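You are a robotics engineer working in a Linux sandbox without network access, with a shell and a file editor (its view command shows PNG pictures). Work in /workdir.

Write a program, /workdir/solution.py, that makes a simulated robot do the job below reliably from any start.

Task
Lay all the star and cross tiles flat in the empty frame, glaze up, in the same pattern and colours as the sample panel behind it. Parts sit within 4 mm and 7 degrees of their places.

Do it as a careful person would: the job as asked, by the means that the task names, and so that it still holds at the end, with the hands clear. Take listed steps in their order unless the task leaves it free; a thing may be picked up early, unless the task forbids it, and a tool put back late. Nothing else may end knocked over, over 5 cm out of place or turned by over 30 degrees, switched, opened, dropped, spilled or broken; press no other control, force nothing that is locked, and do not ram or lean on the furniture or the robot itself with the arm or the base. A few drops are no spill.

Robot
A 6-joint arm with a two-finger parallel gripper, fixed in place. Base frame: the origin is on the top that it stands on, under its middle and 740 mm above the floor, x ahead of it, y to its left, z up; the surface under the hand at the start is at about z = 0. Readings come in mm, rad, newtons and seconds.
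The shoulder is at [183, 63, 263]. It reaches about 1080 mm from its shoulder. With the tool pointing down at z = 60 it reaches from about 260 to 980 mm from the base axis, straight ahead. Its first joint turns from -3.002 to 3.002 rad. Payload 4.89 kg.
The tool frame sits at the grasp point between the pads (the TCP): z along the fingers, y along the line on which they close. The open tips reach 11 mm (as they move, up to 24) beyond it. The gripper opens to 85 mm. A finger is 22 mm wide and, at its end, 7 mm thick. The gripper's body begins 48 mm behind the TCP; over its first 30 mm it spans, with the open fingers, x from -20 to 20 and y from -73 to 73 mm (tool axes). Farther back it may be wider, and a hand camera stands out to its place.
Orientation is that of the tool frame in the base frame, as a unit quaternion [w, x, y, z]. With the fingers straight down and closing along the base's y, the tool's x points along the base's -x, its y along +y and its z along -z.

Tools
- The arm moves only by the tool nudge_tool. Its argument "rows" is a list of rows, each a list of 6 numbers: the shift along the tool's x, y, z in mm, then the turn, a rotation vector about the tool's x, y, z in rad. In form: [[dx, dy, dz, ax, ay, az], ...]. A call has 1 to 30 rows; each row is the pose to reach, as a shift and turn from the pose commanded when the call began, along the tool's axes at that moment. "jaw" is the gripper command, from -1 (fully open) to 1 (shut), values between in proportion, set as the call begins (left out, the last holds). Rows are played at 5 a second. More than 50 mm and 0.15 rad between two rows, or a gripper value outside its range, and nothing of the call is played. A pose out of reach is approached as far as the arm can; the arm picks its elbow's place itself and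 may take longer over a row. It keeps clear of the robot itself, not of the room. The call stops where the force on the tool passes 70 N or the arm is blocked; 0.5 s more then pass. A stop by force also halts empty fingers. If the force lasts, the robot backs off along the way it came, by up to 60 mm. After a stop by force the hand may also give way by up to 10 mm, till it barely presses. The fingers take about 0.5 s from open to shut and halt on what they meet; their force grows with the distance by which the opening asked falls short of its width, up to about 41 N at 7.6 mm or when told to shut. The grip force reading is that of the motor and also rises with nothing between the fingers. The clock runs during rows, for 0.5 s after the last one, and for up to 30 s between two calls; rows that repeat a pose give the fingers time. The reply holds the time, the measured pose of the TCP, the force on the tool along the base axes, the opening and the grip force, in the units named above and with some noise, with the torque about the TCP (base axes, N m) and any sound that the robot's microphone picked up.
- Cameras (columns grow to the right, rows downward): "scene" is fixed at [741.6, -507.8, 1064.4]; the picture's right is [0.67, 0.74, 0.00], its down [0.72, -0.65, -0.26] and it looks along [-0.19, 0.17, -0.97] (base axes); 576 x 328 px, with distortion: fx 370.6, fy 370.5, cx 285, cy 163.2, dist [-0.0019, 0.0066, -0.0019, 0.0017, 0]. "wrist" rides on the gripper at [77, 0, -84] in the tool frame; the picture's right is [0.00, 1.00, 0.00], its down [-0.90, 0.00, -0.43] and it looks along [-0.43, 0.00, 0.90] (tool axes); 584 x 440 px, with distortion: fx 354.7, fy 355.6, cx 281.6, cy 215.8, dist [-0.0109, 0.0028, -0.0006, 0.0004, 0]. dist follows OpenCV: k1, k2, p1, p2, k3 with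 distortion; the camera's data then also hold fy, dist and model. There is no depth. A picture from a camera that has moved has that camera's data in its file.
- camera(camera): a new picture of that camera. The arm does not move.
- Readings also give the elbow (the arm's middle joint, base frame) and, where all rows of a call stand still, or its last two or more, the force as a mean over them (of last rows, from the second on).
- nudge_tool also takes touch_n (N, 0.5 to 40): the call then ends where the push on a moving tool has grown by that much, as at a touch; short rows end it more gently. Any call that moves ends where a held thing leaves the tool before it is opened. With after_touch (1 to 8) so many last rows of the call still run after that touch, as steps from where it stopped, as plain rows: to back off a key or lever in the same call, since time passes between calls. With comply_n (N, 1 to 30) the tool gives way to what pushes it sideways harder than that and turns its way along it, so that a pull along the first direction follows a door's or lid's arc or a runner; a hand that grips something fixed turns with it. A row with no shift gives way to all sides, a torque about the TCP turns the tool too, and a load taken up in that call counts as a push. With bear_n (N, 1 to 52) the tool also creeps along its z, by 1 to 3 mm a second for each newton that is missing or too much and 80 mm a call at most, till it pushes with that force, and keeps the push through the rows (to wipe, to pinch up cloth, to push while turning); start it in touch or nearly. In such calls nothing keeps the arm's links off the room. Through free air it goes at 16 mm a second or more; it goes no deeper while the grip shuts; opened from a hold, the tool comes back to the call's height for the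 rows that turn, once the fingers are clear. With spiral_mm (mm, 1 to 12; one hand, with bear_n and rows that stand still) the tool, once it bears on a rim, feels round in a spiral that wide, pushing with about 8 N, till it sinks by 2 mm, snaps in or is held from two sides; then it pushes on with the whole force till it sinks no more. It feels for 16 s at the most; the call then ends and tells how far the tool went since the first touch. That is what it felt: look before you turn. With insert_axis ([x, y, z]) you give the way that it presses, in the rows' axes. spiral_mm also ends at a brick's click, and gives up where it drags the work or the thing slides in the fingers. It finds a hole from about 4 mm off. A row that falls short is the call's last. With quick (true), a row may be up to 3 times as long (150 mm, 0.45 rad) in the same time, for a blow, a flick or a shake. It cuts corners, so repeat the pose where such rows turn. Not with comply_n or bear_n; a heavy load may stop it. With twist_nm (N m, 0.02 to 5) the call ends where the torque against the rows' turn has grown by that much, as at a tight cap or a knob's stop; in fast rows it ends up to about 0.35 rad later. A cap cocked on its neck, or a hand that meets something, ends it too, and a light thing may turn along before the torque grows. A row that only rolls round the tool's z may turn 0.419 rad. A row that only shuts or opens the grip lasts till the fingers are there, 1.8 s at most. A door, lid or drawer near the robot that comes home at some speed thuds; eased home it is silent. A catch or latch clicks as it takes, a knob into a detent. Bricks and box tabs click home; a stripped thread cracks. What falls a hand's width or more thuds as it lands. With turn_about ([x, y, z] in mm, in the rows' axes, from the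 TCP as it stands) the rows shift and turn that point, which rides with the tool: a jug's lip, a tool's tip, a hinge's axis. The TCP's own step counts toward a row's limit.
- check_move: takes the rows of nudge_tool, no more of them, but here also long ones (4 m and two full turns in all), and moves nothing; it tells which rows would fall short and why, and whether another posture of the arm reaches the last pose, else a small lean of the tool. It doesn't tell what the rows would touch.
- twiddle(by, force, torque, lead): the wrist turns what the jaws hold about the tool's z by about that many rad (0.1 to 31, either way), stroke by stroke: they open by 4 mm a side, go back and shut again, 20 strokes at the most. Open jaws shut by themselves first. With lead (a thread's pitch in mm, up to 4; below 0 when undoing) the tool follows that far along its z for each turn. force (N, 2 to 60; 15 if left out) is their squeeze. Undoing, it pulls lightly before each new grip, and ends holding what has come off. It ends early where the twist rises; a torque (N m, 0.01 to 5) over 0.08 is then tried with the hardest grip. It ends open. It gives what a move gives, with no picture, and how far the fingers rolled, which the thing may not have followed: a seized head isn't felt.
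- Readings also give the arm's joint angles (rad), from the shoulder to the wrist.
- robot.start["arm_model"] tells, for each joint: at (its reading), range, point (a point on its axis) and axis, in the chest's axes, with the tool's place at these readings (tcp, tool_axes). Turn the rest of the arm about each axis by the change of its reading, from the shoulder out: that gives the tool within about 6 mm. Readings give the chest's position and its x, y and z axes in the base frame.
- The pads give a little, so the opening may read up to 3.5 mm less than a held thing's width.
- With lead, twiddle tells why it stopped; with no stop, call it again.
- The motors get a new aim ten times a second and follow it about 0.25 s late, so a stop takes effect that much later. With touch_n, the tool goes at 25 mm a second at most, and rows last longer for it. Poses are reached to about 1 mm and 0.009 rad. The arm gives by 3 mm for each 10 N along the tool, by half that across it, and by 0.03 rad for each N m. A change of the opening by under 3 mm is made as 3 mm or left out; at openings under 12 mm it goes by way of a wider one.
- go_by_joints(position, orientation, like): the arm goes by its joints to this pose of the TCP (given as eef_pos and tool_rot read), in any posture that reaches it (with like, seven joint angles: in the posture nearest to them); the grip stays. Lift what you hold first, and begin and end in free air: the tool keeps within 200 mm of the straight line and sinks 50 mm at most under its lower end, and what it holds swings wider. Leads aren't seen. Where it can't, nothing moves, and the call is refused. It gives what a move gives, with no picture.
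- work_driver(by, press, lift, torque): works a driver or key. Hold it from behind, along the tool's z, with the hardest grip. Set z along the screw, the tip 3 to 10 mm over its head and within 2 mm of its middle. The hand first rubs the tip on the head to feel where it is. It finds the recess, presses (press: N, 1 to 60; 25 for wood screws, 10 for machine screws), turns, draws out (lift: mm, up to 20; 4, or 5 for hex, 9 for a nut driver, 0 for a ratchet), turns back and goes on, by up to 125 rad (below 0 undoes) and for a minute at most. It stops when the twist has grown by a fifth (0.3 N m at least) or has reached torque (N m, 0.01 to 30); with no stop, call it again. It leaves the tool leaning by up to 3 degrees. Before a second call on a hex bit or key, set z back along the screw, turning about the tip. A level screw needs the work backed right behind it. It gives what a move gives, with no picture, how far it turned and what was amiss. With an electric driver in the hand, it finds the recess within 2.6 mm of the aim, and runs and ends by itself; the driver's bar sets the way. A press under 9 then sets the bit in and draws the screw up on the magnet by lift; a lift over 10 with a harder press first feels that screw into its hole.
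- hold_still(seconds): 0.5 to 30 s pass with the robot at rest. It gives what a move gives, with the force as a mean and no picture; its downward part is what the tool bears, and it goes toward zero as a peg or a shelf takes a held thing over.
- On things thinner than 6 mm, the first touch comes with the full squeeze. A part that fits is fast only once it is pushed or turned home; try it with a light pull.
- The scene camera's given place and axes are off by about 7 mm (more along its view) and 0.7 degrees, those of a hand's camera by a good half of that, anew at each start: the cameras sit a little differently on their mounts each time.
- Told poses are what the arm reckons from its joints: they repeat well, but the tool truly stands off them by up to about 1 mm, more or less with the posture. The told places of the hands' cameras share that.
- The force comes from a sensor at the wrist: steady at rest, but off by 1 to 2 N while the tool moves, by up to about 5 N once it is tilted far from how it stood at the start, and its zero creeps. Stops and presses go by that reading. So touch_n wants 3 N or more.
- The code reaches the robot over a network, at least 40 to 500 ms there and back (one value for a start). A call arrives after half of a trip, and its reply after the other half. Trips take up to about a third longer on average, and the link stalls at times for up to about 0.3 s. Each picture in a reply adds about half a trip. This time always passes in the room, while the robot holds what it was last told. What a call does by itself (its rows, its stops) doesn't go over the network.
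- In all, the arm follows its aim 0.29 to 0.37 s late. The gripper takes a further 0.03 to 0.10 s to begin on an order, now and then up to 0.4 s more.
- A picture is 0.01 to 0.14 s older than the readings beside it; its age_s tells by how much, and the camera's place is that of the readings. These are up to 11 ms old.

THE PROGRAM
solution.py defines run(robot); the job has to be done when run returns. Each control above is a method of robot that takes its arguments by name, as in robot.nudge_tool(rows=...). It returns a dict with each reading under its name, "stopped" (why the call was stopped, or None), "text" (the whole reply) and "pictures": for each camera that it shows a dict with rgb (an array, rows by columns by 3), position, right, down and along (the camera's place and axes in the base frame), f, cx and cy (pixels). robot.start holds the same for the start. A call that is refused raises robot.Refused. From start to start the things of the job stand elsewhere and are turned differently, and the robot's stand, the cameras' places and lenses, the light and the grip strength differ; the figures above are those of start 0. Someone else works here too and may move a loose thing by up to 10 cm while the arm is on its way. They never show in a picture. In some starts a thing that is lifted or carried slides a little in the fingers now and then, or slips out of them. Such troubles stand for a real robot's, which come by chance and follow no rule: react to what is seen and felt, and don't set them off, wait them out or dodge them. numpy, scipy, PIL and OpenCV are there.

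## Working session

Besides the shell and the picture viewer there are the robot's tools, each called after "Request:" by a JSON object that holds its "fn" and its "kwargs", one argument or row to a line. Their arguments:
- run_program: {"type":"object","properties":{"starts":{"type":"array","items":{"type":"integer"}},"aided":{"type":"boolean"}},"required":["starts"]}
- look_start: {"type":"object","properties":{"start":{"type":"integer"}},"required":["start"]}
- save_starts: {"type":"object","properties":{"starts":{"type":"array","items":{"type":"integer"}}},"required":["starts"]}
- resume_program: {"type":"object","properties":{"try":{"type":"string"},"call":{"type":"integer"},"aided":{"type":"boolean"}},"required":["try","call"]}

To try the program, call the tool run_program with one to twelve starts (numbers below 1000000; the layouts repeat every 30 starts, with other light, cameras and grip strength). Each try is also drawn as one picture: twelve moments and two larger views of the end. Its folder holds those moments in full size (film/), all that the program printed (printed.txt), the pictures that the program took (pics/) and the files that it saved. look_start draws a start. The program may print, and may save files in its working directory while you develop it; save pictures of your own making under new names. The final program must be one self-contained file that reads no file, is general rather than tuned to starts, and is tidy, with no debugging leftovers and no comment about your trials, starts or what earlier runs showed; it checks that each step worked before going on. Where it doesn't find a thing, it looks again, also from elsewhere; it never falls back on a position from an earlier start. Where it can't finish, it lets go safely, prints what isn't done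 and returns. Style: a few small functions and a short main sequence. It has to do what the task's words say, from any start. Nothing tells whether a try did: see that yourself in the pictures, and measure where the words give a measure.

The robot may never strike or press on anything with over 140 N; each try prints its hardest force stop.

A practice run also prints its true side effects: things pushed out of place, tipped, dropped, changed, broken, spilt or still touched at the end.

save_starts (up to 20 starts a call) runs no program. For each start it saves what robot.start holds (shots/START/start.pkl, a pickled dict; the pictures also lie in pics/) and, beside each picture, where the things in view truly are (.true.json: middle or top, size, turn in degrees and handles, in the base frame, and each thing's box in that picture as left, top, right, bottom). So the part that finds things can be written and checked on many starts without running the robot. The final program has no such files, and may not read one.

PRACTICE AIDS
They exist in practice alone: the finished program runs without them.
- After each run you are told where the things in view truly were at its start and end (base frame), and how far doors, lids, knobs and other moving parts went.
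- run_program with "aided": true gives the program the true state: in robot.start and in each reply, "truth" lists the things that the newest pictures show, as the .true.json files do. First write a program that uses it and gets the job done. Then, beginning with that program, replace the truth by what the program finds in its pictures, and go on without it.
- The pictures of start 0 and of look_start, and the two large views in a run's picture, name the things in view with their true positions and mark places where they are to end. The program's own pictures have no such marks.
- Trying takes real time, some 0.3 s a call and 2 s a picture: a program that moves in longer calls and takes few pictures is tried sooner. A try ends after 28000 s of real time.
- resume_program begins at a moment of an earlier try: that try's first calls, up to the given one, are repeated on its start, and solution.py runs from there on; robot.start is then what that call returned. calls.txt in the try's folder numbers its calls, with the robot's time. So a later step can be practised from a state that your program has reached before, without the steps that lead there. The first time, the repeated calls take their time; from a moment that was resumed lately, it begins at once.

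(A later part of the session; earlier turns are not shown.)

```bash
cd /workdir && cat src/p2_vision.py
```

```text
# ---------------------------------------------------------------- seeing

def told_pose(picture):
    axes = np.c_[picture["right"], picture["down"], picture["along"]]
    return pose(picture["position"], Rotation.from_matrix(axes).as_rotvec())


class View:
    """A picture with its camera; mount is the camera's offset from its told pose."""

    def __init__(self, picture, mount=np.eye(4), hand=()):
        self.picture, self.told, self.mount = picture, told_pose(picture), mount
        rgb = np.float32(picture["rgb"])
        self.clear = np.zeros(rgb.shape[:2], np.uint8)
        self.clear[3:-3, 3:-3] = 1
        for part in hand:
            self.hide(part)
        self.rgb = rgb / self.grey(rgb[self.clear > 0][::7])

    @staticmethod
    def grey(colours):
        """The prevailing neutral colour, which is the table's."""
        colours = colours[colours.min(1) > 0.7 * colours.max(1)]
        if len(colours) < 50:
            return np.float32([110, 110, 110])
        return np.maximum(np.median(colours, 0), 10)

    @property
    def eye(self):
        return (self.told @ self.mount)[:3, 3]

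    def project(self, points):
        p = self.picture
        local = apply(inv(self.told @ self.mount), points)
        x, y = (np.clip(local[..., k] / np.maximum(local[..., 2], 1.0), -3, 3) for k in (0, 1))
        k1, k2, p1, p2, k3 = p.get("dist", np.zeros(5))
        r = np.minimum(x * x + y * y, 2.0)
        radial = 1 + r * (k1 + r * (k2 + r * k3))
        u = x * radial + 2 * p1 * x * y + p2 * (r + 2 * x * x)
        v = y * radial + p1 * (r + 2 * y * y) + 2 * p2 * x * y
        return np.stack([p["cx"] + p["f"] * u, p["cy"] + p.get("fy", p["f"]) * v], -1)

    def hide(self, corners):
        """Leave out what a convex body covers."""
        cv2.fillConvexPoly(self.clear, cv2.convexHull(np.int32(np.round(self.project(corners)))), 0)

    def erase(self, faces, where=True):
        """Paints over faces that are accounted for."""
        covered = np.zeros_like(self.clear)
        for face in faces:
            corners = [np.int32(np.round(self.project(face)))]
            cv2.polylines(cv2.fillPoly(covered, corners, 1), corners, True, 1, 3)
        self.rgb[(covered > 0) & where] = GREY

    def sample(self, pixels):
        """Colours at an array of pixel places, and whether they can be seen."""
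        pixels = np.float32(pixels)
        return (cv2.remap(self.rgb, pixels, None, cv2.INTER_LINEAR),
                cv2.remap(self.clear, pixels, None, cv2.INTER_NEAREST) > 0)

    def shows(self, points):
        return self.sample(self.project(points)[None])[1][0]

    def plan(self, plane, half, scale):
        """The picture as seen square-on to a plane, half mm to each side of its origin."""
        steps = np.arange(-2 * int(half / scale) - 1, 2 * int(half / scale) + 1) * scale / 2 + scale / 4
        x, y = np.meshgrid(steps, steps)
        colours, seen = self.sample(self.project(apply(plane, np.dstack([x, y, 0 * x]))))
        colours[~seen] = GREY
        return cv2.resize(colours, None, fx=0.5, fy=0.5, interpolation=cv2.INTER_AREA), seen[::2, ::2]


def matches(plan, stencils, mixes, scale, least):
    """Yields (score, pose in the plan) where a stencil correlates with a plan, best first.

    The stencils go by yaw; both sides are compared in the given mixes of red, green and blue.
    """
    size = (fft.next_fast_len(len(plan) + len(stencils[0][0]) // 2, True),) * 2

    def tints(colours):
        return np.maximum(colours @ np.float32(mixes).T, 0).transpose(2, 0, 1)

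    def slide(spectrum, kernel):
        full = fft.irfft2(spectrum * fft.rfft2(kernel[..., ::-1, ::-1], size), size)
        window = slice(kernel.shape[-1] // 2, kernel.shape[-1] // 2 + len(plan))
        return full[..., window, window]

    image = tints(plan)
    sums = fft.rfft2(np.concatenate([image, (image ** 2).sum(0, keepdims=True)]), size)
    scores = []
    for look, mask in stencils.values():
        look = tints(look)
        look = (look - look[:, mask > 0].mean(1)[:, None, None]) * mask
        energy, local = (look ** 2).sum(), slide(sums, mask)
        variance = local[-1] - (local[:-1] ** 2).sum(0) / mask.sum()
        scores.append(slide(sums[:-1], look).sum(0) / np.sqrt(energy * np.maximum(variance, 0.08 * energy)))
    best, yaws = np.max(scores, 0), np.array(list(stencils))[np.argmax(scores, 0)]
    rows, columns = np.nonzero((best > least) & (best == cv2.dilate(best, np.ones((11, 11)))))
    for row, column in sorted(zip(rows, columns), key=lambda at: -best[at]):
        x, y = (np.array([column, row]) - len(plan) // 2) * scale
        yield best[row, column], level(x, y, 0, yaws[row, column])


def trace(view, edges, T, reach):
    """Looks up to reach mm across a model's edges for the picture's own.

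    Returns the model's edges that were found, their pixels and directions, and how many are in view.
    """
    at = view.project(apply(T, edges.points))
    along = view.project(apply(T, edges.points + np.cross([0, 0, 1], edges.normals))) - at
    outward = view.project(apply(T, edges.points + edges.normals)) - at
    across = along[:, ::-1] * [1, -1] / np.maximum(norm(along, axis=1, keepdims=True), 1e-9)
    across *= np.sign((across * outward).sum(1, keepdims=True))
    width = np.clip(reach * np.median(norm(along, axis=1)), 2.5, 40)
    offsets = np.arange(-width, width + 0.1, 0.25)
    colours, seen = view.sample(at[:, None] + offsets[:, None] * across[:, None])
    fall = -4 * gaussian_filter1d((colours * edges.mixes[:, None]).sum(2), 3, axis=1, order=1, mode="nearest")
    crest = (fall > np.roll(fall, 1, 1)) & (fall >= np.roll(fall, -1, 1)) & seen
    peak = (fall * crest * (1 - 0.4 * abs(offsets) / width))[:, 1:-1].argmax(1) + 1
    before, top, after = (fall[np.arange(len(at)), peak + k] for k in (-1, 0, 1))
    seen = seen[:, len(offsets) // 2 - 8:len(offsets) // 2 + 8].all(1)
    found = seen & crest[np.arange(len(at)), peak] & (top > 0.03)
    offset = offsets[peak] + 0.125 * (before - after) / np.minimum(before - 2 * top + after, -1e-9)
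    pixels = at + offset[:, None] * across
    return chosen(edges, found), pixels[found], across[found], seen.sum()


def misses(view, traced, T, swell=0.0):
    """Pixels by which a model at pose T lies off the edges that were traced."""
    edges, pixels, across, _ = traced
    return ((view.project(apply(T, edges.points + swell * edges.normals)) - pixels) * across).sum(1)


def robust_solve(residuals, sigmas, spread_px, start):
    """Least squares that shrugs off outliers, with a pull of 1 / sigma on each unknown."""
    x = start.copy()
    steps = np.diag(1e-3 * sigmas)
    for _ in range(4):
        r = residuals(x)
        J = np.array([(residuals(x + step) - r) / 1e-3 for step in steps]).T
        weighted = J.T / (1 + (r / spread_px) ** 2) / spread_px ** 2
        x = x - sigmas * np.linalg.solve(weighted @ J + np.eye(len(x)), weighted @ r + x / sigmas)
    return x


# How far a thing may be from where it was expected: shifts, turns, and swell of its outline by blur.
STEADY = np.array([1, 1, 1e-3, 1e-5, 1e-5, 0.001, 0.006])
FLAT = np.array([10, 10, 1e-3, 1e-5, 1e-5, 0.2, 0.06])
FREE = np.array([15, 15, 15, 0.2, 0.2, 0.2, 0.06])


def fit(views, edges_for, T, sigmas, reaches):
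    """Moves a model onto its edges in the views.  Returns the pose and the share of edges that agree."""
    x = np.zeros(7)
    for reach in reaches:
        traces = [trace(view, edges_for(view), T @ pose(x[:3], x[3:6]), reach) for view in views]

        def residuals(x):
            moved = T @ pose(x[:3], x[3:6])
            return np.concatenate([misses(v, t, moved, x[6]) for v, t in zip(views, traces)])

        x = robust_solve(residuals, sigmas, 0.5 * reach, x)
    slack = max(0.8, 0.55 * views[0].picture["f"] / norm(views[0].eye - T[:3, 3]))
    agreement = 1 / (1 + (residuals(x) / slack) ** 4)
    return T @ pose(x[:3], x[3:6]), agreement.sum() / max(sum(t[3] for t in traces), 15)


def fit_tile(views, tile, sigmas, reaches=(5, 3, 2, 1, 1)):
    T, quality = fit(views, lambda view: tile_edges(tile.kind), tile.pose, sigmas, reaches)
    return Tile(tile.kind, T), quality


def fit_frame(view, frame, laid, sigmas, reaches):
    """Fits the frame by its rim or, where little of that shows, by the tiles in it too (given in its axes)."""
    edges = frame_edges(apply(inv(frame), view.eye), laid)
    if view.shows(apply(frame, edges.points)).sum() < 50:
        edges = joined([edges] + [posed_edges(tile) for tile in laid])
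    return fit([view], lambda _: edges, frame, sigmas, reaches)


def spot_frame(view, centre=(0, 0), half=1000, empty=True):
    """(score, pose) of what looks most like the frame."""
    plan, _ = view.plan(level(*centre[:2], RIM), half, 6)
    stencils = {yaw: frame_stencil(6, yaw, empty) for yaw in np.arange(0, 180, 5) * DEG}
    score, offset = next(matches(plan, stencils, [WOODEN, (0.15, 0.15, 0.15)], 6, 0.2), (0.0, np.eye(4)))
    return score, level(*centre[:2]) @ offset


def spot_tiles(view, centre, half, height, kinds, least):
    """Rough poses of the tiles whose glaze lies at about this height, down to a least score."""
    plane, scale = level(*centre[:2], height), 2
    plan, _ = view.plan(plane, half, scale)
    for kind in kinds:
        stencils = {yaw: tile_stencil(kind, scale, yaw) for yaw in np.arange(0, 360 / SYMMETRY[kind], 9) * DEG}
        mix = CONTRAST["blue" if kind == "white" else kind]
        yield from (Tile(kind, plane @ T) for _, T in islice(matches(plan, stencils, [mix], scale, least), 10))


def calibrate(views, frame):
    """The camera's offset on its mount and the frame's pose, from views of the empty frame."""
    sigmas, x = np.r_[[10.0] * 3, [0.03] * 3, 30, 30, 0.2, 0.3], np.zeros(10)

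    def arrange(x):
        for view in views:
            view.mount = pose(x[:3], x[3:6])
        return frame @ level(x[6], x[7], 0, x[8])

    def residuals(x):
        T = arrange(x)
        return np.concatenate([misses(v, t, T, x[9]) for v, t in zip(views, traces)])

    for reach in (14, 10, 6, 3, 1, 1):
        T = arrange(x)
        traces = [trace(view, frame_edges(apply(inv(T), view.eye)), T, reach) for view in views]
        x = robust_solve(residuals, sigmas, 0.5 * reach, x)
    quality = (abs(residuals(x)) < 0.8).sum() / max(sum(t[3] for t in traces), 100)
    return pose(x[:3], x[3:6]), arrange(x), quality


def glaze_of(view, T):
    """Which colour the star at pose T has."""
    spots = np.vstack([turned([[17, 0], [21, 0]], (k + 0.5) * np.pi / 4) for k in range(8)])
    colours, seen = view.sample(view.project(apply(T, lifted(spots)))[None])
    if seen.sum() < 6:
        return None
    red, green, blue = np.median(colours[seen], 0)
    return "blue" if blue > 1.3 * red else "yellow" if red > 1.4 * blue else "white"


def in_full_view(view, tile, share=0.95):
    edges = tile_edges(tile.kind)
    return view.shows(apply(tile.pose, edges.points + 5 * edges.normals)).mean() >= share


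def hues(colours):
    """Colours without their brightness."""
    return colours / np.maximum(colours.sum(-1, keepdims=True), 0.2)


def browns(colours):
    """Where colours are those of wood, and where those of bare clay."""
    red, green, blue = np.moveaxis(colours, -1, 0)
    yellowness = (green - blue) / np.maximum(red - blue, 0.01)
    wooden = yellowness < np.where(red > 0.9, 0.42, 0.54)
    return wooden & (blue < 0.9 * red), ~wooden & (yellowness < 0.8) & (blue < 0.7 * red)


def portrait(tile, eye, plane, half, scale):
    """The hues of a tile on a grey ground, as a plan of a level plane shows them from eye."""
    faces = [(face, GLAZE[tile.kind]) for face in faces_of(tile, 0, 2)] + [(face, CLAY) for face in faces_of(tile, 2)]
    if apply(inv(tile.pose), eye)[2] > 0:
        faces.reverse()
    elif tile.pose[2, 2] < -0.5:
        faces.append((faces_of(tile)[1], LIT_CLAY))
    layers = [(rectangle(2 * half, 2 * half), GREY)]
    for face, colour in faces:
        shadow = eye + (face - eye) * (plane[2, 3] - eye[2]) / (face[:, 2:] - eye[2])
        layers.append((shadow[:, :2] - plane[:2, 3], colour))
    return hues(drawing(layers, half, scale))


def likeness(view, tile):
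    """How well a tile's portrait correlates with a view."""
    plane = level(*body_of(tile).mean(0))
    seen, drawn = hues(view.plan(plane, 48, 1.5)[0]), portrait(tile, view.eye, plane, 48, 1.5)
    return cv2.matchTemplate(seen, drawn, cv2.TM_CCOEFF_NORMED)[0, 0]


def spot_fallen(view, centre, half, kinds):
    """For each patch of bare clay round a point, the fallen tile that looks most like it."""
    ground, square = level(*centre[:2], 20), np.ones((3, 3))
    clay = np.uint8(browns(view.plan(ground, half, 2)[0])[1])
    _, _, patches, middles = cv2.connectedComponentsWithStats(cv2.dilate(cv2.erode(clay, square), square, iterations=2))
    rests = [resting(kind, *way) for kind in kinds for way in [(180, 0)] + [(90, side) for side in SIDES[kind]]]
    for k in [k for k in np.argsort(-patches[:, cv2.CC_STAT_AREA]) if 60 < patches[k, cv2.CC_STAT_AREA] < 2000][:4]:
        plane = ground @ level(*2 * (middles[k] - len(clay) // 2))
        plan, options = hues(view.plan(plane, 74, 2)[0]), []
        for rest, yaw in product(rests, np.arange(0, 360, 15) * DEG):
            tile = Tile(rest.kind, level(*plane[:2, 3], 5, yaw) @ rest.pose)
            scores = cv2.matchTemplate(plan, portrait(tile, view.eye, plane, 48, 2), cv2.TM_CCOEFF_NORMED)
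            _, score, _, at = cv2.minMaxLoc(scores)
            options.append((score, Tile(tile.kind, level(*2 * (np.array(at) - len(scores) // 2)) @ tile.pose)))
        yield max(options, key=lambda option: option[0])[1]


def fit_fallen(views, tile, ground=None):
    """Moves a fallen tile, freely or along a ground, till it looks most like the views.  Returns it and a score."""
    ways = np.eye(6)
    if ground is not None:
        tile, ways = Tile(tile.kind, raised(tile.pose, ground - body_of(tile)[:, 2].min())), ways[[0, 1, 5]]
    centre, x = level(*body_of(tile).mean(0)), np.zeros(len(ways))

    def moved(x):
        return Tile(tile.kind, centre @ pose(x @ ways[:, :3], x @ ways[:, 3:] / 25) @ inv(centre) @ tile.pose)

    def misfit(x):
        return 0.002 * norm(x @ ways[:, 3:5]) - np.mean([likeness(view, moved(x)) for view in views])

    for step in (8, 3):
        options = {"initial_simplex": x + step * np.eye(len(x) + 1, len(x)), "maxfev": 25 * len(x)}
        x = minimize(misfit, x, method="Nelder-Mead", options=options).x
    return moved(x), -misfit(x) - 0.05 * (ground is None)


def spot_panel(view, guess):
    """The sample panel's pose, found near a guess, or None."""
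    plan, _ = view.plan(guess, 260, 3)
    stencils = {yaw: panel_stencil(3, yaw) for yaw in np.arange(-9, 10, 3) * DEG}
    edges = joined([posed_edges(place) for place in CROSS_PLACES])
    for _, offset in matches(plan, stencils, [CONTRAST["cross"]], 3, 0.3):
        panel, quality = fit([view], lambda _: edges, guess @ offset, 3 * FREE, (9, 7, 5, 3, 2, 1, 1))
        if quality > 0.6:
            return panel
    return None
```

```bash
cd /workdir && cat src/p3_arm.py
```

```text
# ---------------------------------------------------------------- the arm

SHOULDER_AXIS = np.array([60.0, 0.0, 263.0])
UPPER_ARM, FOREARM, WRIST_OFFSET, WRIST_LINK, HAND = 425.0, 392.0, 134.0, 100.0, 242.0
SPAN, SWING_LIMIT, ROLL_LIMIT = (154.0, 800.0), 2.1, 2.88    # shoulder to wrist; first and last joint
OWN_BODY = [((-125, -245, 60), (152, 115, 102)), ((-10, -70, 0), (130, 70, 330))]    # plate and column
POST, POST_BERTH = (-57.0, -188.0), 65.0    # the post on the plate, and how far the robot keeps from it
OPEN = 85.0


class Stuck(Exception):
    """The job can't go on."""


def hand_pose(yaw, tilt=0.0):
    """Fingers down, camera looking along yaw; a positive tilt turns the fingers toward the camera's side."""
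    return level(yaw=yaw) @ pose(turn=(0, np.pi + tilt, 0))


def tip_reach(opening):
    """How far the fingertips stand beyond the TCP."""
    return np.interp(opening, [21, 34, 43, 55, 68, 77, 85], [24.1, 23.2, 22.1, 19.7, 16.7, 13.9, 11.0])


def finger_points(opening):
    """Points on the lower ends of the fingers, in the tool's axes."""
    profile = [(out, up) for up in range(0, 21, 4) for out in (0, np.interp(up, [0, 10, 20], [7.5, 10, 15]))]
    return np.array([[x, side * (opening / 2 + out), tip_reach(opening) - up]
                     for side in (-1, 1) for x in (-11, -4, 4, 11) for out, up in profile])


def hand_bodies(opening):
    """Convex bodies that cover the hand in the wrist picture, in the tool's axes."""
    y, z = opening / 2, tip_reach(opening)
    pad = [(10, y, z - 0.5), (10, y + 9, z - 0.5), (11, y, z - 40), (14, y + 17, z - 20)]
    links = [(15, y + 2, z - 32), (17, y + 20, z - 22), (20, 0, -58), (20, y / 2 + 55, -45)]
    return [[(front * x, side * y, z) for x, y, z in body for front in (-1, 1)]
            for body in (pad, links) for side in (-1, 1)]


def wrist_axes(positions, fingers):
    """For tool positions and finger directions: the wrist, the shoulder's axis and the wrist link's."""
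    wrist = positions - HAND * fingers
    x, y = (wrist - SHOULDER_AXIS)[:, :2].T
    swing = np.arctan2(y, x) - np.arcsin(np.minimum(WRIST_OFFSET / np.hypot(x, y), 1))
    side = np.c_[-np.sin(swing), np.cos(swing), 0 * swing]
    link = np.cross(fingers, side)
    return wrist, side, link / norm(link, axis=1, keepdims=True)


def roll_of(tools):
    """The last joint's angle at these tool poses."""
    link = wrist_axes(tools[:, :3, 3], tools[:, :3, 2])[2]
    return np.arctan2((link * tools[:, :3, 1]).sum(1), -(link * tools[:, :3, 0]).sum(1))


def arm_balls(tools):
    """Balls that cover arm and hand at these tool poses, and how far the joints are from their ends."""
    wrist, side, link = wrist_axes(tools[:, :3, 3], tools[:, :3, 2])
    ahead, up = np.cross(side, [0, 0, 1]), np.array([0, 0, 1])
    far_end = wrist - WRIST_LINK * link - WRIST_OFFSET * side
    out, high = ((far_end - SHOULDER_AXIS) * ahead).sum(1), far_end[:, 2] - SHOULDER_AXIS[2]
    span = np.hypot(out, high)
    lean = np.arctan2(out, high) - np.arccos(np.clip(
        (UPPER_ARM ** 2 + span ** 2 - FOREARM ** 2) / (2 * UPPER_ARM * span), -1, 1))
    elbow = SHOULDER_AXIS + UPPER_ARM * (np.sin(lean)[:, None] * ahead + np.cos(lean)[:, None] * up)

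    def on_tool(*point):
        return tools[:, :3, :3] @ point + tools[:, :3, 3]

    rods = [((SHOULDER_AXIS + elbow) / 2 + 138 * side, elbow + 138 * side, 55, 5),
            (elbow + 20 * side, elbow + 147 * side, 58, 3), (elbow + 7 * side, far_end + 7 * side, 42, 10),
            (far_end - 13 * side, far_end + 134 * side, 44, 5), (wrist - 110 * link, wrist + 10 * link, 44, 4),
            (on_tool(0, 0, -HAND - 20), on_tool(0, 0, -95), 43, 5), (on_tool(50, 0, -100), on_tool(80, 0, -95), 26, 2),
            (on_tool(0, -50, -55), on_tool(0, 50, -55), 25, 4), (on_tool(0, -40, -10), on_tool(0, 40, -10), 16, 4)]
    centres = np.stack([a + s * (b - a) for a, b, _, n in rods for s in np.linspace(0, 1, n)], 1)
    radii = np.array([radius for _, _, radius, n in rods for _ in range(n)])
    sideways, swing = abs((tools[:, :3, 2] * side).sum(1)), abs(np.arctan2(ahead[:, 1], ahead[:, 0]))
    spare = np.min([span - SPAN[0], SPAN[1] - span, out - 60, 300 * (SWING_LIMIT - swing),
                    300 * (ROLL_LIMIT - abs(roll_of(tools))), 300 * (0.76 - sideways)], 0)
    return centres, radii, spare


def box_gap(points, low, high):
    beyond = np.maximum(np.subtract(low, points), points - np.array(high))
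    return norm(np.maximum(beyond, 0), axis=-1) + np.minimum(beyond.max(-1), 0)


def clearance(tools, panels):
    """The room that the arm has at each tool pose; below zero where it has none or can't reach.

    The sample leans on a stand, and the table ends at a wall behind that.
    """
    tools = np.asarray(tools)
    centres, radii, spare = arm_balls(tools)
    gaps = [box_gap(centres, *box) - radii for box in OWN_BODY]
    gaps.append(norm(centres[..., :2] - POST, axis=-1) - POST_BERTH - radii)
    gaps.append(np.where(np.arange(len(radii)) < len(radii) - 8, centres[..., 2] - radii - 15, np.inf))
    for panel in panels:
        on_table = apply(inv(beneath(panel)), centres)
        gaps += [box_gap(apply(inv(panel), centres), (-140, -100, -30), (140, 100, 0)) - radii,
                 box_gap(on_table, (*FOOT[0], 0), (*FOOT[2], 28)) - radii,
                 box_gap(on_table, (-140, 20, 0), (140, 115, 160)) - radii,
                 190 - on_table[..., 1] - radii]
    return np.minimum(np.min(gaps, (0, 2)), np.where(spare > 0, 15 + spare, spare))


def path(start, goal, step, turn=0.13):
    """Evenly spaced tool poses along a straight line, rolling the way the last joint allows."""
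    ends = np.array([start, goal])
    rolls = roll_of(ends)

    def at(s):
        def blend(pair):
            return np.outer(1 - s, pair[0]) + np.outer(s, pair[1])

        position, z, roll = blend(ends[:, :3, 3]), blend(ends[:, :3, 2]), blend(rolls)
        z /= norm(z, axis=1, keepdims=True)
        link = wrist_axes(position, z)[2]
        x = -np.cos(roll) * link - np.sin(roll) * np.cross(z, link)
        tools = np.tile(np.eye(4), (len(s), 1, 1))
        tools[:, :3] = np.stack([x, np.cross(z, x), z, position], 2)
        return tools

    fine = np.linspace(0, 1, 41)
    tools = at(fine)
    turns = Rotation.from_matrix(tools[:, :3, :3])
    effort = np.maximum(norm(np.diff(tools[:, :3, 3], axis=0), axis=1) / step,
                        (turns[:-1].inv() * turns[1:]).magnitude() / turn)
    effort = np.r_[0, np.cumsum(effort + 1e-9)]
    return list(at(np.interp(np.linspace(0, effort[-1], int(effort[-1]) + 2)[1:], effort, fine)))


class Arm:
    """Moves the hand and takes its pictures."""

    def __init__(self, robot):
        self.robot, self.mount, self.panels, self.hub, self.asked = robot, np.eye(4), [], None, OPEN
        self.read(robot.start)
        self.camera = inv(self.tool) @ told_pose(robot.start["pictures"]["wrist"])

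    def read(self, reply):
        self.tool = pose(reply["eef_pos"], Rotation.from_quat(np.roll(reply["tool_rot"], -1)).as_rotvec())
        self.opening, self.stopped = reply["opening"], reply["stopped"]

    def holds(self):
        return self.opening > self.asked + 4

    def look(self):
        picture = self.robot.camera(camera="wrist")["pictures"]["wrist"]
        self.tool = told_pose(picture) @ inv(self.camera)
        return View(picture, self.mount, [apply(self.tool, body) for body in hand_bodies(self.opening)])

    def rows(self, tools):
        return [difference(self.tool, tool).tolist() for tool in tools]

    def follow(self, tools, opening=None, **options):
        """Plays tool poses; False where the robot stopped on the way."""
        if opening is not None:
            options["jaw"], self.asked = float(np.clip(1 - 2 * opening / OPEN, -1, 1)), min(opening, OPEN)
        while tools:
            tools = path(self.tool, tools[0], 46, 0.143) + tools[1:]
            self.read(self.robot.nudge_tool(rows=self.rows(tools[:23]), **options))
            if self.stopped:
                self.read(self.robot.hold_still(seconds=0.5))
                return False
            tools = tools[23:]
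        return True

    def route(self, goal, height):
        """The shortest clear way to a pose that crosses the table with the TCP at this height or above."""
        ways = []
        for z in (height, height + 50, 260):
            a, b = (raised(T, max(0, z - T[2, 3])) for T in (self.tool, goal))
            ways.append([a, b, goal])
            for T in (a, b) if self.hub is not None else ():
                middle = level(*self.hub[:2], min(a[2, 3], b[2, 3])) @ hand_pose(heading(T) + np.pi)
                ways.append([a, middle, b, goal])
        wanted = min(25, *clearance([self.tool, goal], self.panels)) - 3
        best = 5, None
        for way in ways:
            legs = [(a, b) for a, b in zip([self.tool] + way, way) if norm(difference(a, b)) > 1e-6]
            tools = [T for leg in legs for T in path(*leg, 42)] or [goal]
            room = clearance(tools, self.panels).min()
            if room >= wanted:
                return tools
            best = max(best, (room, tools), key=lambda option: option[0])
        return best[1]

    def travel(self, goal, height=70):
        """Goes to a pose through free air, opening the hand if it is empty; True once it is there."""
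        tools = self.route(goal, height)
        if tools is None or not self.follow(tools, None if self.holds() else OPEN):
            return False
        return norm(difference(self.tool, goal)[:3]) < 10

    def can_reach(self, *tools):
        return "would fall short" not in self.robot.check_move(rows=self.rows(tools))

    def settle(self, goal, within, **options):
        """Works off what a move has left over; False where the robot stopped or falls short."""
        for _ in range(4):
            off = difference(self.tool, goal)
            if norm(off[:2]) < within and abs(off[2]) < within and norm(off[3:]) < within / 50:
                break
            if not self.follow(path(self.tool, goal, 20), **options):
                return False
        return norm(difference(self.tool, goal)[:3]) < 2.5

    def lower(self, goal, within):
        """Goes down to a pose, the last part slowly; False where it touched something first."""
        near = raised(goal, np.clip(self.tool[2, 3] - goal[2, 3], 0, 20))
        return (self.follow(path(self.tool, near, 5) + path(near, goal, 2), touch_n=4)
                and self.settle(goal, within, touch_n=4))

    def grip(self, width=0.0):
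        """Grips with the full force, but lets the fingers, which lengthen as they close, go little further."""
        self.follow([self.tool] * 3, width - 14 if width > 26 else 0)

    def rise(self, dz, opening=None):
        """Goes straight up, after the fingers have moved if an opening is given."""
        wait, off = [] if opening is None else [self.tool] * 4, raised(self.tool, 6)
        return self.follow(wait + [off] + path(off, raised(self.tool, dz), 20), opening)

    def aim(self, point, distance, direction=(0, 0, -1), yaws=np.arange(0, 360, 30) * DEG):
        """Brings a point into the upper middle of the wrist picture and returns that view, or None."""
        lens = self.camera @ self.mount
        ray = lens[:3, :3] @ [0, -0.1, 1]
        tools = np.array([hand_pose(yaw, tilt * DEG) for yaw in yaws for tilt in (-35, -20, -5, 10, 20, 35, 50)])
        tools[:, :3, 3] = point - tools[:, :3, :3] @ (lens[:3, 3] + distance * ray)
        room = clearance(tools, self.panels)
        askew = np.arccos(np.clip(tools[:, :3, :3] @ ray @ direction / norm(ray) / norm(direction), -1, 1))
        cost = askew / 0.25 + abs(roll_of(tools) - roll_of(self.tool[None])) + np.maximum(50 - room, 0) / 10
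        usable = (room > 20) & (tools[:, 2, 3] > 85)
        for k in [k for k in np.argsort(cost) if usable[k]][:9:3]:
            if self.travel(tools[k], 85):
                return self.look()
        return None
```

```bash
cd /workdir && sed -n 1,400p src/p4_job.py
```

```text
# ---------------------------------------------------------------- the table as last seen

def turns_of(tile):
    """The poses in which a tile looks the same."""
    count = SYMMETRY[tile.kind]
    return [tile.pose @ level(yaw=2 * np.pi * k / count) for k in range(count)]


def lies_flat(tile):
    return tile.pose[2, 2] > np.cos(0.01) and min(abs(tile.pose[2, 3] - z) for z in (THICK, LAID)) < 0.5


def overlap(a, b):
    """The share of tile a that lies over or under tile b."""
    edges = tile_edges(a.kind)
    inner = apply(a.pose, edges.points - 3 * edges.normals)[::3]
    return (distance_outside(outline_of(b)[:, :2], inner) < 0).mean() if spread(a.pose, b.pose) < 100 else 0.0


def same_spot(a, b):
    return norm((middle_of(a) - middle_of(b))[:2]) < 30


def height_over(a, b):
    return middle_of(a)[2] - middle_of(b)[2]


class Bench:
    """Where the frame and the tiles are, and which tile belongs where."""

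    def __init__(self, frame):
        self.frame, self.sample, self.pattern, self.tiles = frame, None, [], []
        self.doubted = False    # whether something went amiss in the frame since it was last measured

    def place(self, index):
        kind, local = self.pattern[index]
        return Tile(kind, raised(self.frame @ local, LAID))

    def in_frame(self, point, margin=0.0):
        return bool((abs(apply(inv(self.frame), point)[:2]) < OUTSIDE[2] + margin).all())

    def laid(self):
        return [t for t in self.tiles if self.in_frame(middle_of(t))]

    def laid_in_frame_axes(self):
        return [Tile(t.kind, inv(self.frame) @ t.pose) for t in self.laid()]

    def move_frame(self, frame):
        shift = frame @ inv(self.frame)
        self.tiles = [Tile(t.kind, shift @ t.pose) if self.in_frame(middle_of(t)) else t for t in self.tiles]
        self.frame = frame

    def offset(self, tile, index):
        """How far a tile is from a place of the pattern: (distance, angle)."""
        if tile.kind != self.pattern[index].kind:
            return np.inf, np.inf
        place = self.place(index)
        angle = min(norm(difference(T, tile.pose)[3:]) for T in turns_of(place))
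        return norm(middle_of(tile) - middle_of(place)), angle

    def seated(self, share):
        """The tiles that lie within this share of the tolerance round a place, by place."""
        return {k: t for t in self.laid() for k in range(len(self.pattern))
                if (np.array(self.offset(t, k)) < share * np.array(TOLERANCE)).all()}

    def done(self):
        """The tiles that are well seated and don't crowd a place that is still empty, by place."""
        seated = self.seated(0.75)
        holes = [outline_of(self.place(k)) for k in range(len(self.pattern)) if k not in seated]
        return {k: t for k, t in seated.items() if all(gap_between(outline_of(t), hole) > -0.4 for hole in holes)}

    def spare_tiles(self):
        done = self.done().values()
        return [t for t in self.tiles if not any(t is other for other in done)]

    def missing(self):
        return Counter(place.kind for place in self.pattern) - Counter(tile.kind for tile in self.tiles)

    def forget(self, tile):
        self.tiles = [t for t in self.tiles if t is not tile]

    def solids(self, near, but=None):
        """(outline, height) of what stands near a point."""
        (a, b), (c, d) = INSIDE[2], OUTSIDE[2]
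        rails = [rectangle(c, (d - b) / 2) + [0, s * (b + d) / 2] for s in (-1, 1)]
        rails += [rectangle((c - a) / 2, d) + [s * (a + c) / 2, 0] for s in (-1, 1)]
        parts = [(INSIDE, FLOOR)] + [(rail, RIM) for rail in rails] if self.in_frame(near, 90) else []
        return ([(turned(part, heading(self.frame)) + self.frame[:2, 3], z) for part, z in parts]
                + [footprint(t) for t in self.tiles if t is not but and norm((middle_of(t) - near)[:2]) < 125])

    def snug(self, index):
        """A place of the pattern, shifted a little where that keeps it clear of its neighbours."""
        place = self.place(index)
        outline = outline_of(place)
        others = [other for other, top in self.solids(middle_of(place)) if top > FLOOR and gap_between(other, outline) < 4]

        def merit(shift):
            return min([1.3] + [gap_between(other, outline + shift) for other in others]) - 0.2 * norm(shift)

        steps = np.linspace(-1.6, 1.6, 9)
        return Tile(place.kind, pose(max(((x, y, 0) for x in steps for y in steps), key=merit)) @ place.pose)

    def refine(self, views, tile, reaches=(5, 3, 2, 1, 1)):
        """Fits a tile to the views, as lying flat on table or bed unless it clearly doesn't."""
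        free, quality = fit_tile(views, tile, FREE, reaches)
        fits, eye, seen = [(quality - 0.12, free, quality)], views[0].eye, middle_of(free)
        for height in (THICK, LAID):
            middle = eye + (seen - eye) * (height - eye[2]) / (seen[2] - eye[2])
            if self.in_frame(middle, -15) if height == LAID else not self.in_frame(middle):
                T = level(*middle, heading(free.pose)) @ level(*-OUTLINE[tile.kind].mean(0))
                flat, quality = fit_tile(views, Tile(tile.kind, T), FLAT, (2, 1, 1))
                fits.append((quality, flat, quality))
        return max(fits, key=lambda option: option[0])[1:]

    def shown(self, view, tile):
        """Whether a view would show a tile well enough to judge it."""
        distance = norm(view.eye - middle_of(tile))
        covered = any(height_over(t, tile) > 4 and overlap(tile, t) > 0.1 for t in self.tiles)
        return (distance < 480 and view.eye[2] > 0.6 * distance and in_full_view(view, tile, 0.85)
                and not covered and not fallen(tile))

    def recheck(self, views):
        """Follows the known tiles and forgets those that are gone; True if any was.

        A single view from afar only tells whether a tile is still there.
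        """
        kept = []
        for tile in self.tiles:
            showing, quality = [view for view in views if self.shown(view, tile)], 1.0
            if len(showing) == 1 and norm(showing[0].eye - middle_of(tile)) > 240:
                seen, quality = fit_tile(showing, tile, FLAT, (4, 2, 1, 1))
                showing = showing if quality < 0.6 or spread(seen.pose, tile.pose) > 3.5 else []
            if showing:
                tile, quality = self.refine(showing, tile, (4, 2, 1, 1))
            kept += [tile] * int(quality > 0.55)
        gone, self.tiles = len(kept) < len(self.tiles), kept
        return gone

    def unexplained(self, view, bodies):
        """A view with the known tiles and the sample painted over; with bodies, also their sides and all wood."""
        rest = deepcopy(view)
        rest.erase([apply(self.sample, lifted(OUTSIDE))])
        for tile in self.tiles:
            if not self.shown(view, tile) or fit_tile([view], tile, FLAT, (3, 1))[1] > 0.85:
                rest.erase(faces_of(tile) if bodies else [outline_of(tile)])
        if bodies:
            wood = browns(cv2.blur(view.rgb, (3, 3)))[0]
            rest.erase([apply(beneath(self.sample), lifted(FOOT, z)) for z in (0, 14, 28)])
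            rest.erase([apply(self.frame, lifted(OUTSIDE, z)) for z in (0, RIM / 2, RIM)], wood)
        return rest

    def discover(self, view, centre, half):
        """Looks in a view for the tiles that are missing; from close by, also for fallen ones.

        A part of a cross looks like a smaller tile, so all crosses are tried and the largest that fits wins.
        """
        missing, close = list(self.missing()), norm(view.eye - centre) < 320
        if not missing:
            return
        kinds = missing + [kind for kind in CROSSES if kind not in missing and set(missing) & set(CROSSES)]
        rest, bare = self.unexplained(view, False), self.unexplained(view, True)
        down = [t for t in spot_fallen(bare, centre, half, missing) if likeness(bare, t) > 0.7] if close else []
        fits = [self.refine([rest], rough) for height in (THICK, LAID + THICK / 2)
                for rough in spot_tiles(rest, centre, half, height, kinds, 0.3 if close else 0.5)]
        fits.sort(key=lambda f: -f[1] ** 2 * len(tile_edges(f[0].kind).points) ** 0.3 * (1 + 0.2 * lies_flat(f[0])))
        for tile, _ in fits:
            if self.plausible(rest, tile) and (lies_flat(tile) or not any(same_spot(tile, t) for t in down)):
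                rest.erase([outline_of(tile)])
                down = [t for t in down if not same_spot(tile, t)]
                if in_full_view(view, tile) and self.missing()[tile.kind]:
                    self.tiles.append(tile)
        for tile in down:
            if in_full_view(view, tile) and self.missing()[tile.kind]:
                self.tiles.append(tile)

    def plausible(self, view, tile):
        """Whether a view bears a tile out, at a place where one can lie."""
        middle = middle_of(tile)
        return (fit_tile([view], tile, STEADY, (1,))[1] > (0.7 if lies_flat(tile) else 0.62)
                and (lies_flat(tile) or (THICK - 3 < middle[2] < LAID + 30 and norm(view.eye - middle) < 320))
                and (tile.kind not in STARS or glaze_of(view, tile.pose) == tile.kind) and not fallen(tile)
                and not any(abs(height_over(tile, t)) < 4 and overlap(tile, t) > 0.2 for t in self.tiles))

    def track_frame(self, view):
        """Follows the frame; False where the view doesn't show it as expected."""
        frame, quality = fit_frame(view, self.frame, self.laid_in_frame_axes(), STEADY, (4, 2, 1, 1))
        if quality > 0.48:
            self.move_frame(frame)
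        return quality > 0.48


# ---------------------------------------------------------------- taking stock

def glimpse_frame(arm):
    """Rough poses of the frame from either camera, turning the hand on the spot for further looks."""
    pictures = list(arm.robot.start["pictures"].values())
    for roll in (None, -1.5, 0.0, 1.5, 2.8, -2.8):
        if roll is not None:
            goal = raised(arm.tool, max(0, 330 - arm.tool[2, 3])) @ level(yaw=roll - roll_of(arm.tool[None])[0])
            arm.travel(goal, 330)
            pictures = [arm.robot.camera(camera=name)["pictures"][name] for name in ("scene", "wrist")]
        score, frame = max((spot_frame(View(picture)) for picture in pictures), key=lambda match: match[0])
        if score > 0.55:
            yield frame


def sample_guesses(frame):
    """The sample leans behind one of the frame's long sides."""
    return [frame @ level(yaw=yaw) @ pose((0, 310, 130), (62 * DEG, 0, 0)) for yaw in (0, np.pi)]


# Views of the frame: the hand's turn, the distance, the lean of the line of sight, and its offset to the side.
ALL_ROUND = [(2.2, 350, 0.1, 80), (0.8, 230, 0.5, 0), (-0.8, 340, 0.0, -80), (-2.2, 210, 0.4, 0)]


def find_frame(arm):
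    """Finds the frame and, from views all round it, how the wrist camera sits on its mount."""
    for frame in glimpse_frame(arm):
        arm.panels, arm.hub = sample_guesses(frame), frame[:3, 3]
        outward, way = np.arctan2(frame[1, 3], frame[0, 3]) - 0.25, -np.sign(roll_of(arm.tool[None])[0] + 1e-9)
        views = []
        for turn, distance, lean, aside in ALL_ROUND:
            facing = level(*frame[:3, 3], outward + way * turn)
            view = arm.aim(apply(facing, (0, aside, 0)), distance, facing[:3, :3] @ (lean, 0, -1),
                           heading(facing) + np.array([-0.3, 0, 0.3]))
            if view is not None and not views:
                score, nearer = spot_frame(view, frame[:3, 3], 350)
                frame = nearer if score > 0.55 else frame
            views += [view] * (view is not None)
        if len(views) >= 3:
            mount, frame, quality = calibrate(views, frame)
            if quality > 0.85:
                arm.mount = mount
                return frame
    raise Stuck("the empty frame wasn't found")


def keep_frame(arm, bench, view):
    """True if the frame is where it was.  Where a view doesn't show that, looks for it from higher up."""
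    if bench.track_frame(view):
        return True
    for distance, lean in ((400, 0), (360, 0.4), (360, -0.4)):
        view = arm.aim(bench.frame[:3, 3], distance, bench.frame[:3, :3] @ (lean, 0, -1))
        for rough in (bench.frame, spot_frame(view, bench.frame[:3, 3], 350, False)[1]) if view else ():
            rough = rough @ level(yaw=np.pi * (rough[:3, 0] @ bench.frame[:3, 0] < 0))
            frame, quality = fit_frame(view, rough, bench.laid_in_frame_axes(), FLAT, (8, 4, 2, 1, 1))
            if quality > 0.7:
                moved = norm(difference(bench.frame, frame) * [1, 1, 1, 150, 150, 150])
                bench.move_frame(frame)
                return moved < 1.5
    raise Stuck("the frame is no longer to be seen")


def read_sample(arm, bench):
    """Finds the sample panel and takes the pattern from it."""
    guesses = sample_guesses(bench.frame)
    scene = View(arm.robot.start["pictures"]["scene"])
    guesses.sort(key=lambda guess: -np.ptp(scene.plan(guess, 100, 5)[0], axis=2).mean())
    for distance, aside in ((340, 0), (400, 0.3), (400, -0.3)):
        for guess in guesses:
            view = arm.aim(guess[:3, 3], distance, guess[:3, :3] @ [aside, -0.2, -1],
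                           heading(guess) + np.array([60, 75, 90, 105, 120]) * DEG)
            panel = view and spot_panel(view, guess)
            if panel is None:
                continue
            colours = [glaze_of(view, panel @ place) for place in STAR_PLACES]
            if None not in colours:
                if (panel[:3, 3] - bench.frame[:3, 3]) @ bench.frame[:3, 1] < 0:
                    bench.frame = bench.frame @ level(yaw=np.pi)
                arm.panels, bench.sample = [panel], panel
                bench.pattern = CROSS_PLACES + [Tile(*star) for star in zip(colours, STAR_PLACES)]
                return
    raise Stuck("the sample panel wasn't found")


def observe(arm, bench, view, centre, half):
    """Brings the record up to date with a view; False where that had to be broken off."""
    if view is None or (bench.in_frame(centre) and not keep_frame(arm, bench, view)):
        return False
    bench.discover(view, centre, half)
    if bench.recheck([view]):
        bench.discover(view, centre, half)
    return True


# Points of the table round the frame, in its axes, the likeliest first.
ROUND = [(300, 190), (300, -90), (0, 170), (-290, 160), (-290, -90), (0, -230), (280, -260),
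         (450, 50), (280, 330), (-280, 320), (-420, 30), (-250, -260)]


def survey(arm, bench):
    """Looks round the table, then closely where the scene camera hints at a tile, in the frame and all round,
    till every tile of the pattern has been seen."""
    points = list(apply(bench.frame, lifted([(-70, 0), (70, 0)] + ROUND, THICK)))
    for point in points[2:]:
        if bench.missing():
            observe(arm, bench, arm.aim(point, 360), point, 300)
    for point in hints(arm, bench) + points:
        look_for(arm, bench, point)


def hints(arm, bench):
    """Points where the scene camera shows something like a missing tile."""
    if not bench.missing():
        return []
    scene = View(arm.robot.camera(camera="scene")["pictures"]["scene"])
    scene.erase([apply(bench.sample, lifted(OUTSIDE))])
    points = [middle_of(t) for t in spot_tiles(scene, bench.frame[:3, 3], 560, THICK, list(bench.missing()), 0.5)]
    return [p for p in points if all(norm((middle_of(t) - p)[:2]) > 45 for t in bench.tiles)][:4]


def look_for(arm, bench, point, but=Counter()):
    """Looks from close by and from several sides round a point for the missing tiles, but for some."""
    point = np.array([*point[:2], THICK])
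    for distance, lean in ((260, (0, 0)), (220, (0.3, 0.2)), (220, (-0.3, 0.2)), (240, (0, -0.4))):
        if bench.missing() - but:
            observe(arm, bench, arm.aim(point, distance, (*lean, -1)), point, 220)


# ---------------------------------------------------------------- gripping

# In the tile's axes: where the pads meet it, the way the camera looks, the width between the pads,
# how far the tips go below the glaze, and how much less this grip is liked than the best.
Grip = namedtuple("Grip", "x y yaw width depth cost")
GRIPS = {
    "cross": [Grip(0, 0, 45, 52.3, 9, 0), Grip(24.5, 0, 0, 21.4, 9, 2), Grip(24.5, 0, 180, 21.4, 9, 4)],
    "edge": [Grip(0, 24.5, 90, 21.4, 9, 0), Grip(0, 24.5, -90, 21.4, 9, 2),
             Grip(0, 19.8, 0, 37.6, 6, 4), Grip(0, 19.8, 180, 37.6, 6, 4)],
    "corner": [Grip(24.5, 5.85, 0, 9.7, 6, 0), Grip(5.85, 24.5, 90, 9.7, 6, 0),
               Grip(24.5, 5.85, 180, 9.7, 6, 8), Grip(5.85, 24.5, -90, 9.7, 6, 8)],
    **{kind: [Grip(0, 0, 0, 77.2, 6, 0), Grip(0, 0, 22.5, 68.2, 6, 7)] for kind in STARS}}
TILTS = np.array([10, 20, 30, 38, 45, -10, -18, -26, -33]) * DEG    # for where an upright hand won't do
SHALLOW, DEEP = 3.5, 11.5
Plan = namedtuple("Plan", "cost tool width opening direct")
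HOVER = 50.0    # how far above its grip the hand looks at a tile


def finger_gap(tool, openings, solids):
    """The least sideways gap between the fingers and whatever reaches up to them."""
    points = apply(tool, np.vstack([finger_points(opening) for opening in openings]))
    low = [(outline, points[points[:, 2] < top + 1]) for outline, top in solids]
    return min([distance_outside(outline, p).min() for outline, p in low if len(p)] + [20 * (points[:, 2].min() > 1)])


def finger_lift(tool, openings, solids):
    """How far the tool must stay above a pose for the fingers to clear what is under them."""
    points = apply(tool, np.vstack([finger_points(opening) for opening in openings]))
    heights = [(points[distance_outside(outline, points) < 1.5, 2], top) for outline, top in solids]
    return max([top + 1.3 - z.min() for z, top in heights if len(z)] + [1.3 - points[:, 2].min(), 0])


@lru_cache(None)
def grip_pose(kind, grip, tilt, depth):
    """The tool's pose on a tile, in the tile's axes; depth is that of the pads' lowest corners.

    Slanted fingers are moved along the pads till they clear the rest of the tile.
    """
    for shift in (0, 2, -2, 4, -4, 6, -6, 8, -8):
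        tips = level(grip.x, grip.y, 11 * abs(np.sin(tilt)) - depth, grip.yaw * DEG) @ level(shift) @ hand_pose(0, tilt)
        tool = tips @ level(z=-tip_reach(grip.width))
        if finger_gap(raised(tool, THICK), [grip.width + 12], [(OUTLINE[kind], THICK)]) > 2.5:
            break
    return tool


def room_cost(arm, tools, above):
    """Grows as the arm's room shrinks at tool poses and above them; infinite where there is too little."""
    room = np.minimum(clearance(tools, arm.panels), clearance([raised(T, above) for T in tools], arm.panels))
    return np.where(room > 10, np.maximum(35 - room, 0) / 5, np.inf)


def plan_grips(arm, bench, tile, place):
    """The ways to pick a tile up, best first; a direct one also allows laying it in its place."""
    others, plans = bench.solids(middle_of(tile), tile), []
    for grip in GRIPS[tile.kind]:
        for tilt, depth in [(0, grip.depth), (0, SHALLOW)] + [(tilt, DEEP) for tilt in TILTS]:
            hold = grip_pose(tile.kind, grip, tilt, depth)
            tools = np.array([T @ hold for T in turns_of(tile)])
            laying = room_cost(arm, [T @ hold for T in turns_of(place)], 25).min() if tilt == 0 else np.inf
            costs = grip.cost + room_cost(arm, tools, HOVER) + min(laying, 15) + 6 * abs(tilt) + 8 * (depth == SHALLOW)
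            costs += 0.5 * abs(roll_of(tools) - roll_of(arm.tool[None]))
            for tool, cost in zip(tools, costs):
                for play in (12, 7) if cost < np.inf else ():
                    opening = min(grip.width + play, OPEN)
                    gap = finger_gap(tool, (grip.width, opening), others)
                    if gap > 1.5:
                        tight = 1.5 * max(5 - gap, 0) + (play < 10)
                        plans.append(Plan(cost + tight, tool, grip.width, opening, laying < 15))
    return sorted(plans, key=lambda plan: plan.cost)


def look_closely(arm, bench, tile, place):
    """The tile as seen from just above, and from a second side unless it lies flat; None if it is gone."""
    point = middle_of(tile)
    hovers = [raised(plan.tool, HOVER) for plan in plan_grips(arm, bench, tile, place)[:4]]
    view = arm.look() if any(arm.travel(hover) for hover in hovers) else arm.aim(point, 220)
    if not observe(arm, bench, view, point, 150):
        return None
    alike = [t for t in bench.spare_tiles() if t.kind == tile.kind and spread(t.pose, tile.pose) < 25 and not fallen(t)]
    tile = min(alike, key=lambda t: spread(t.pose, tile.pose), default=None)
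```

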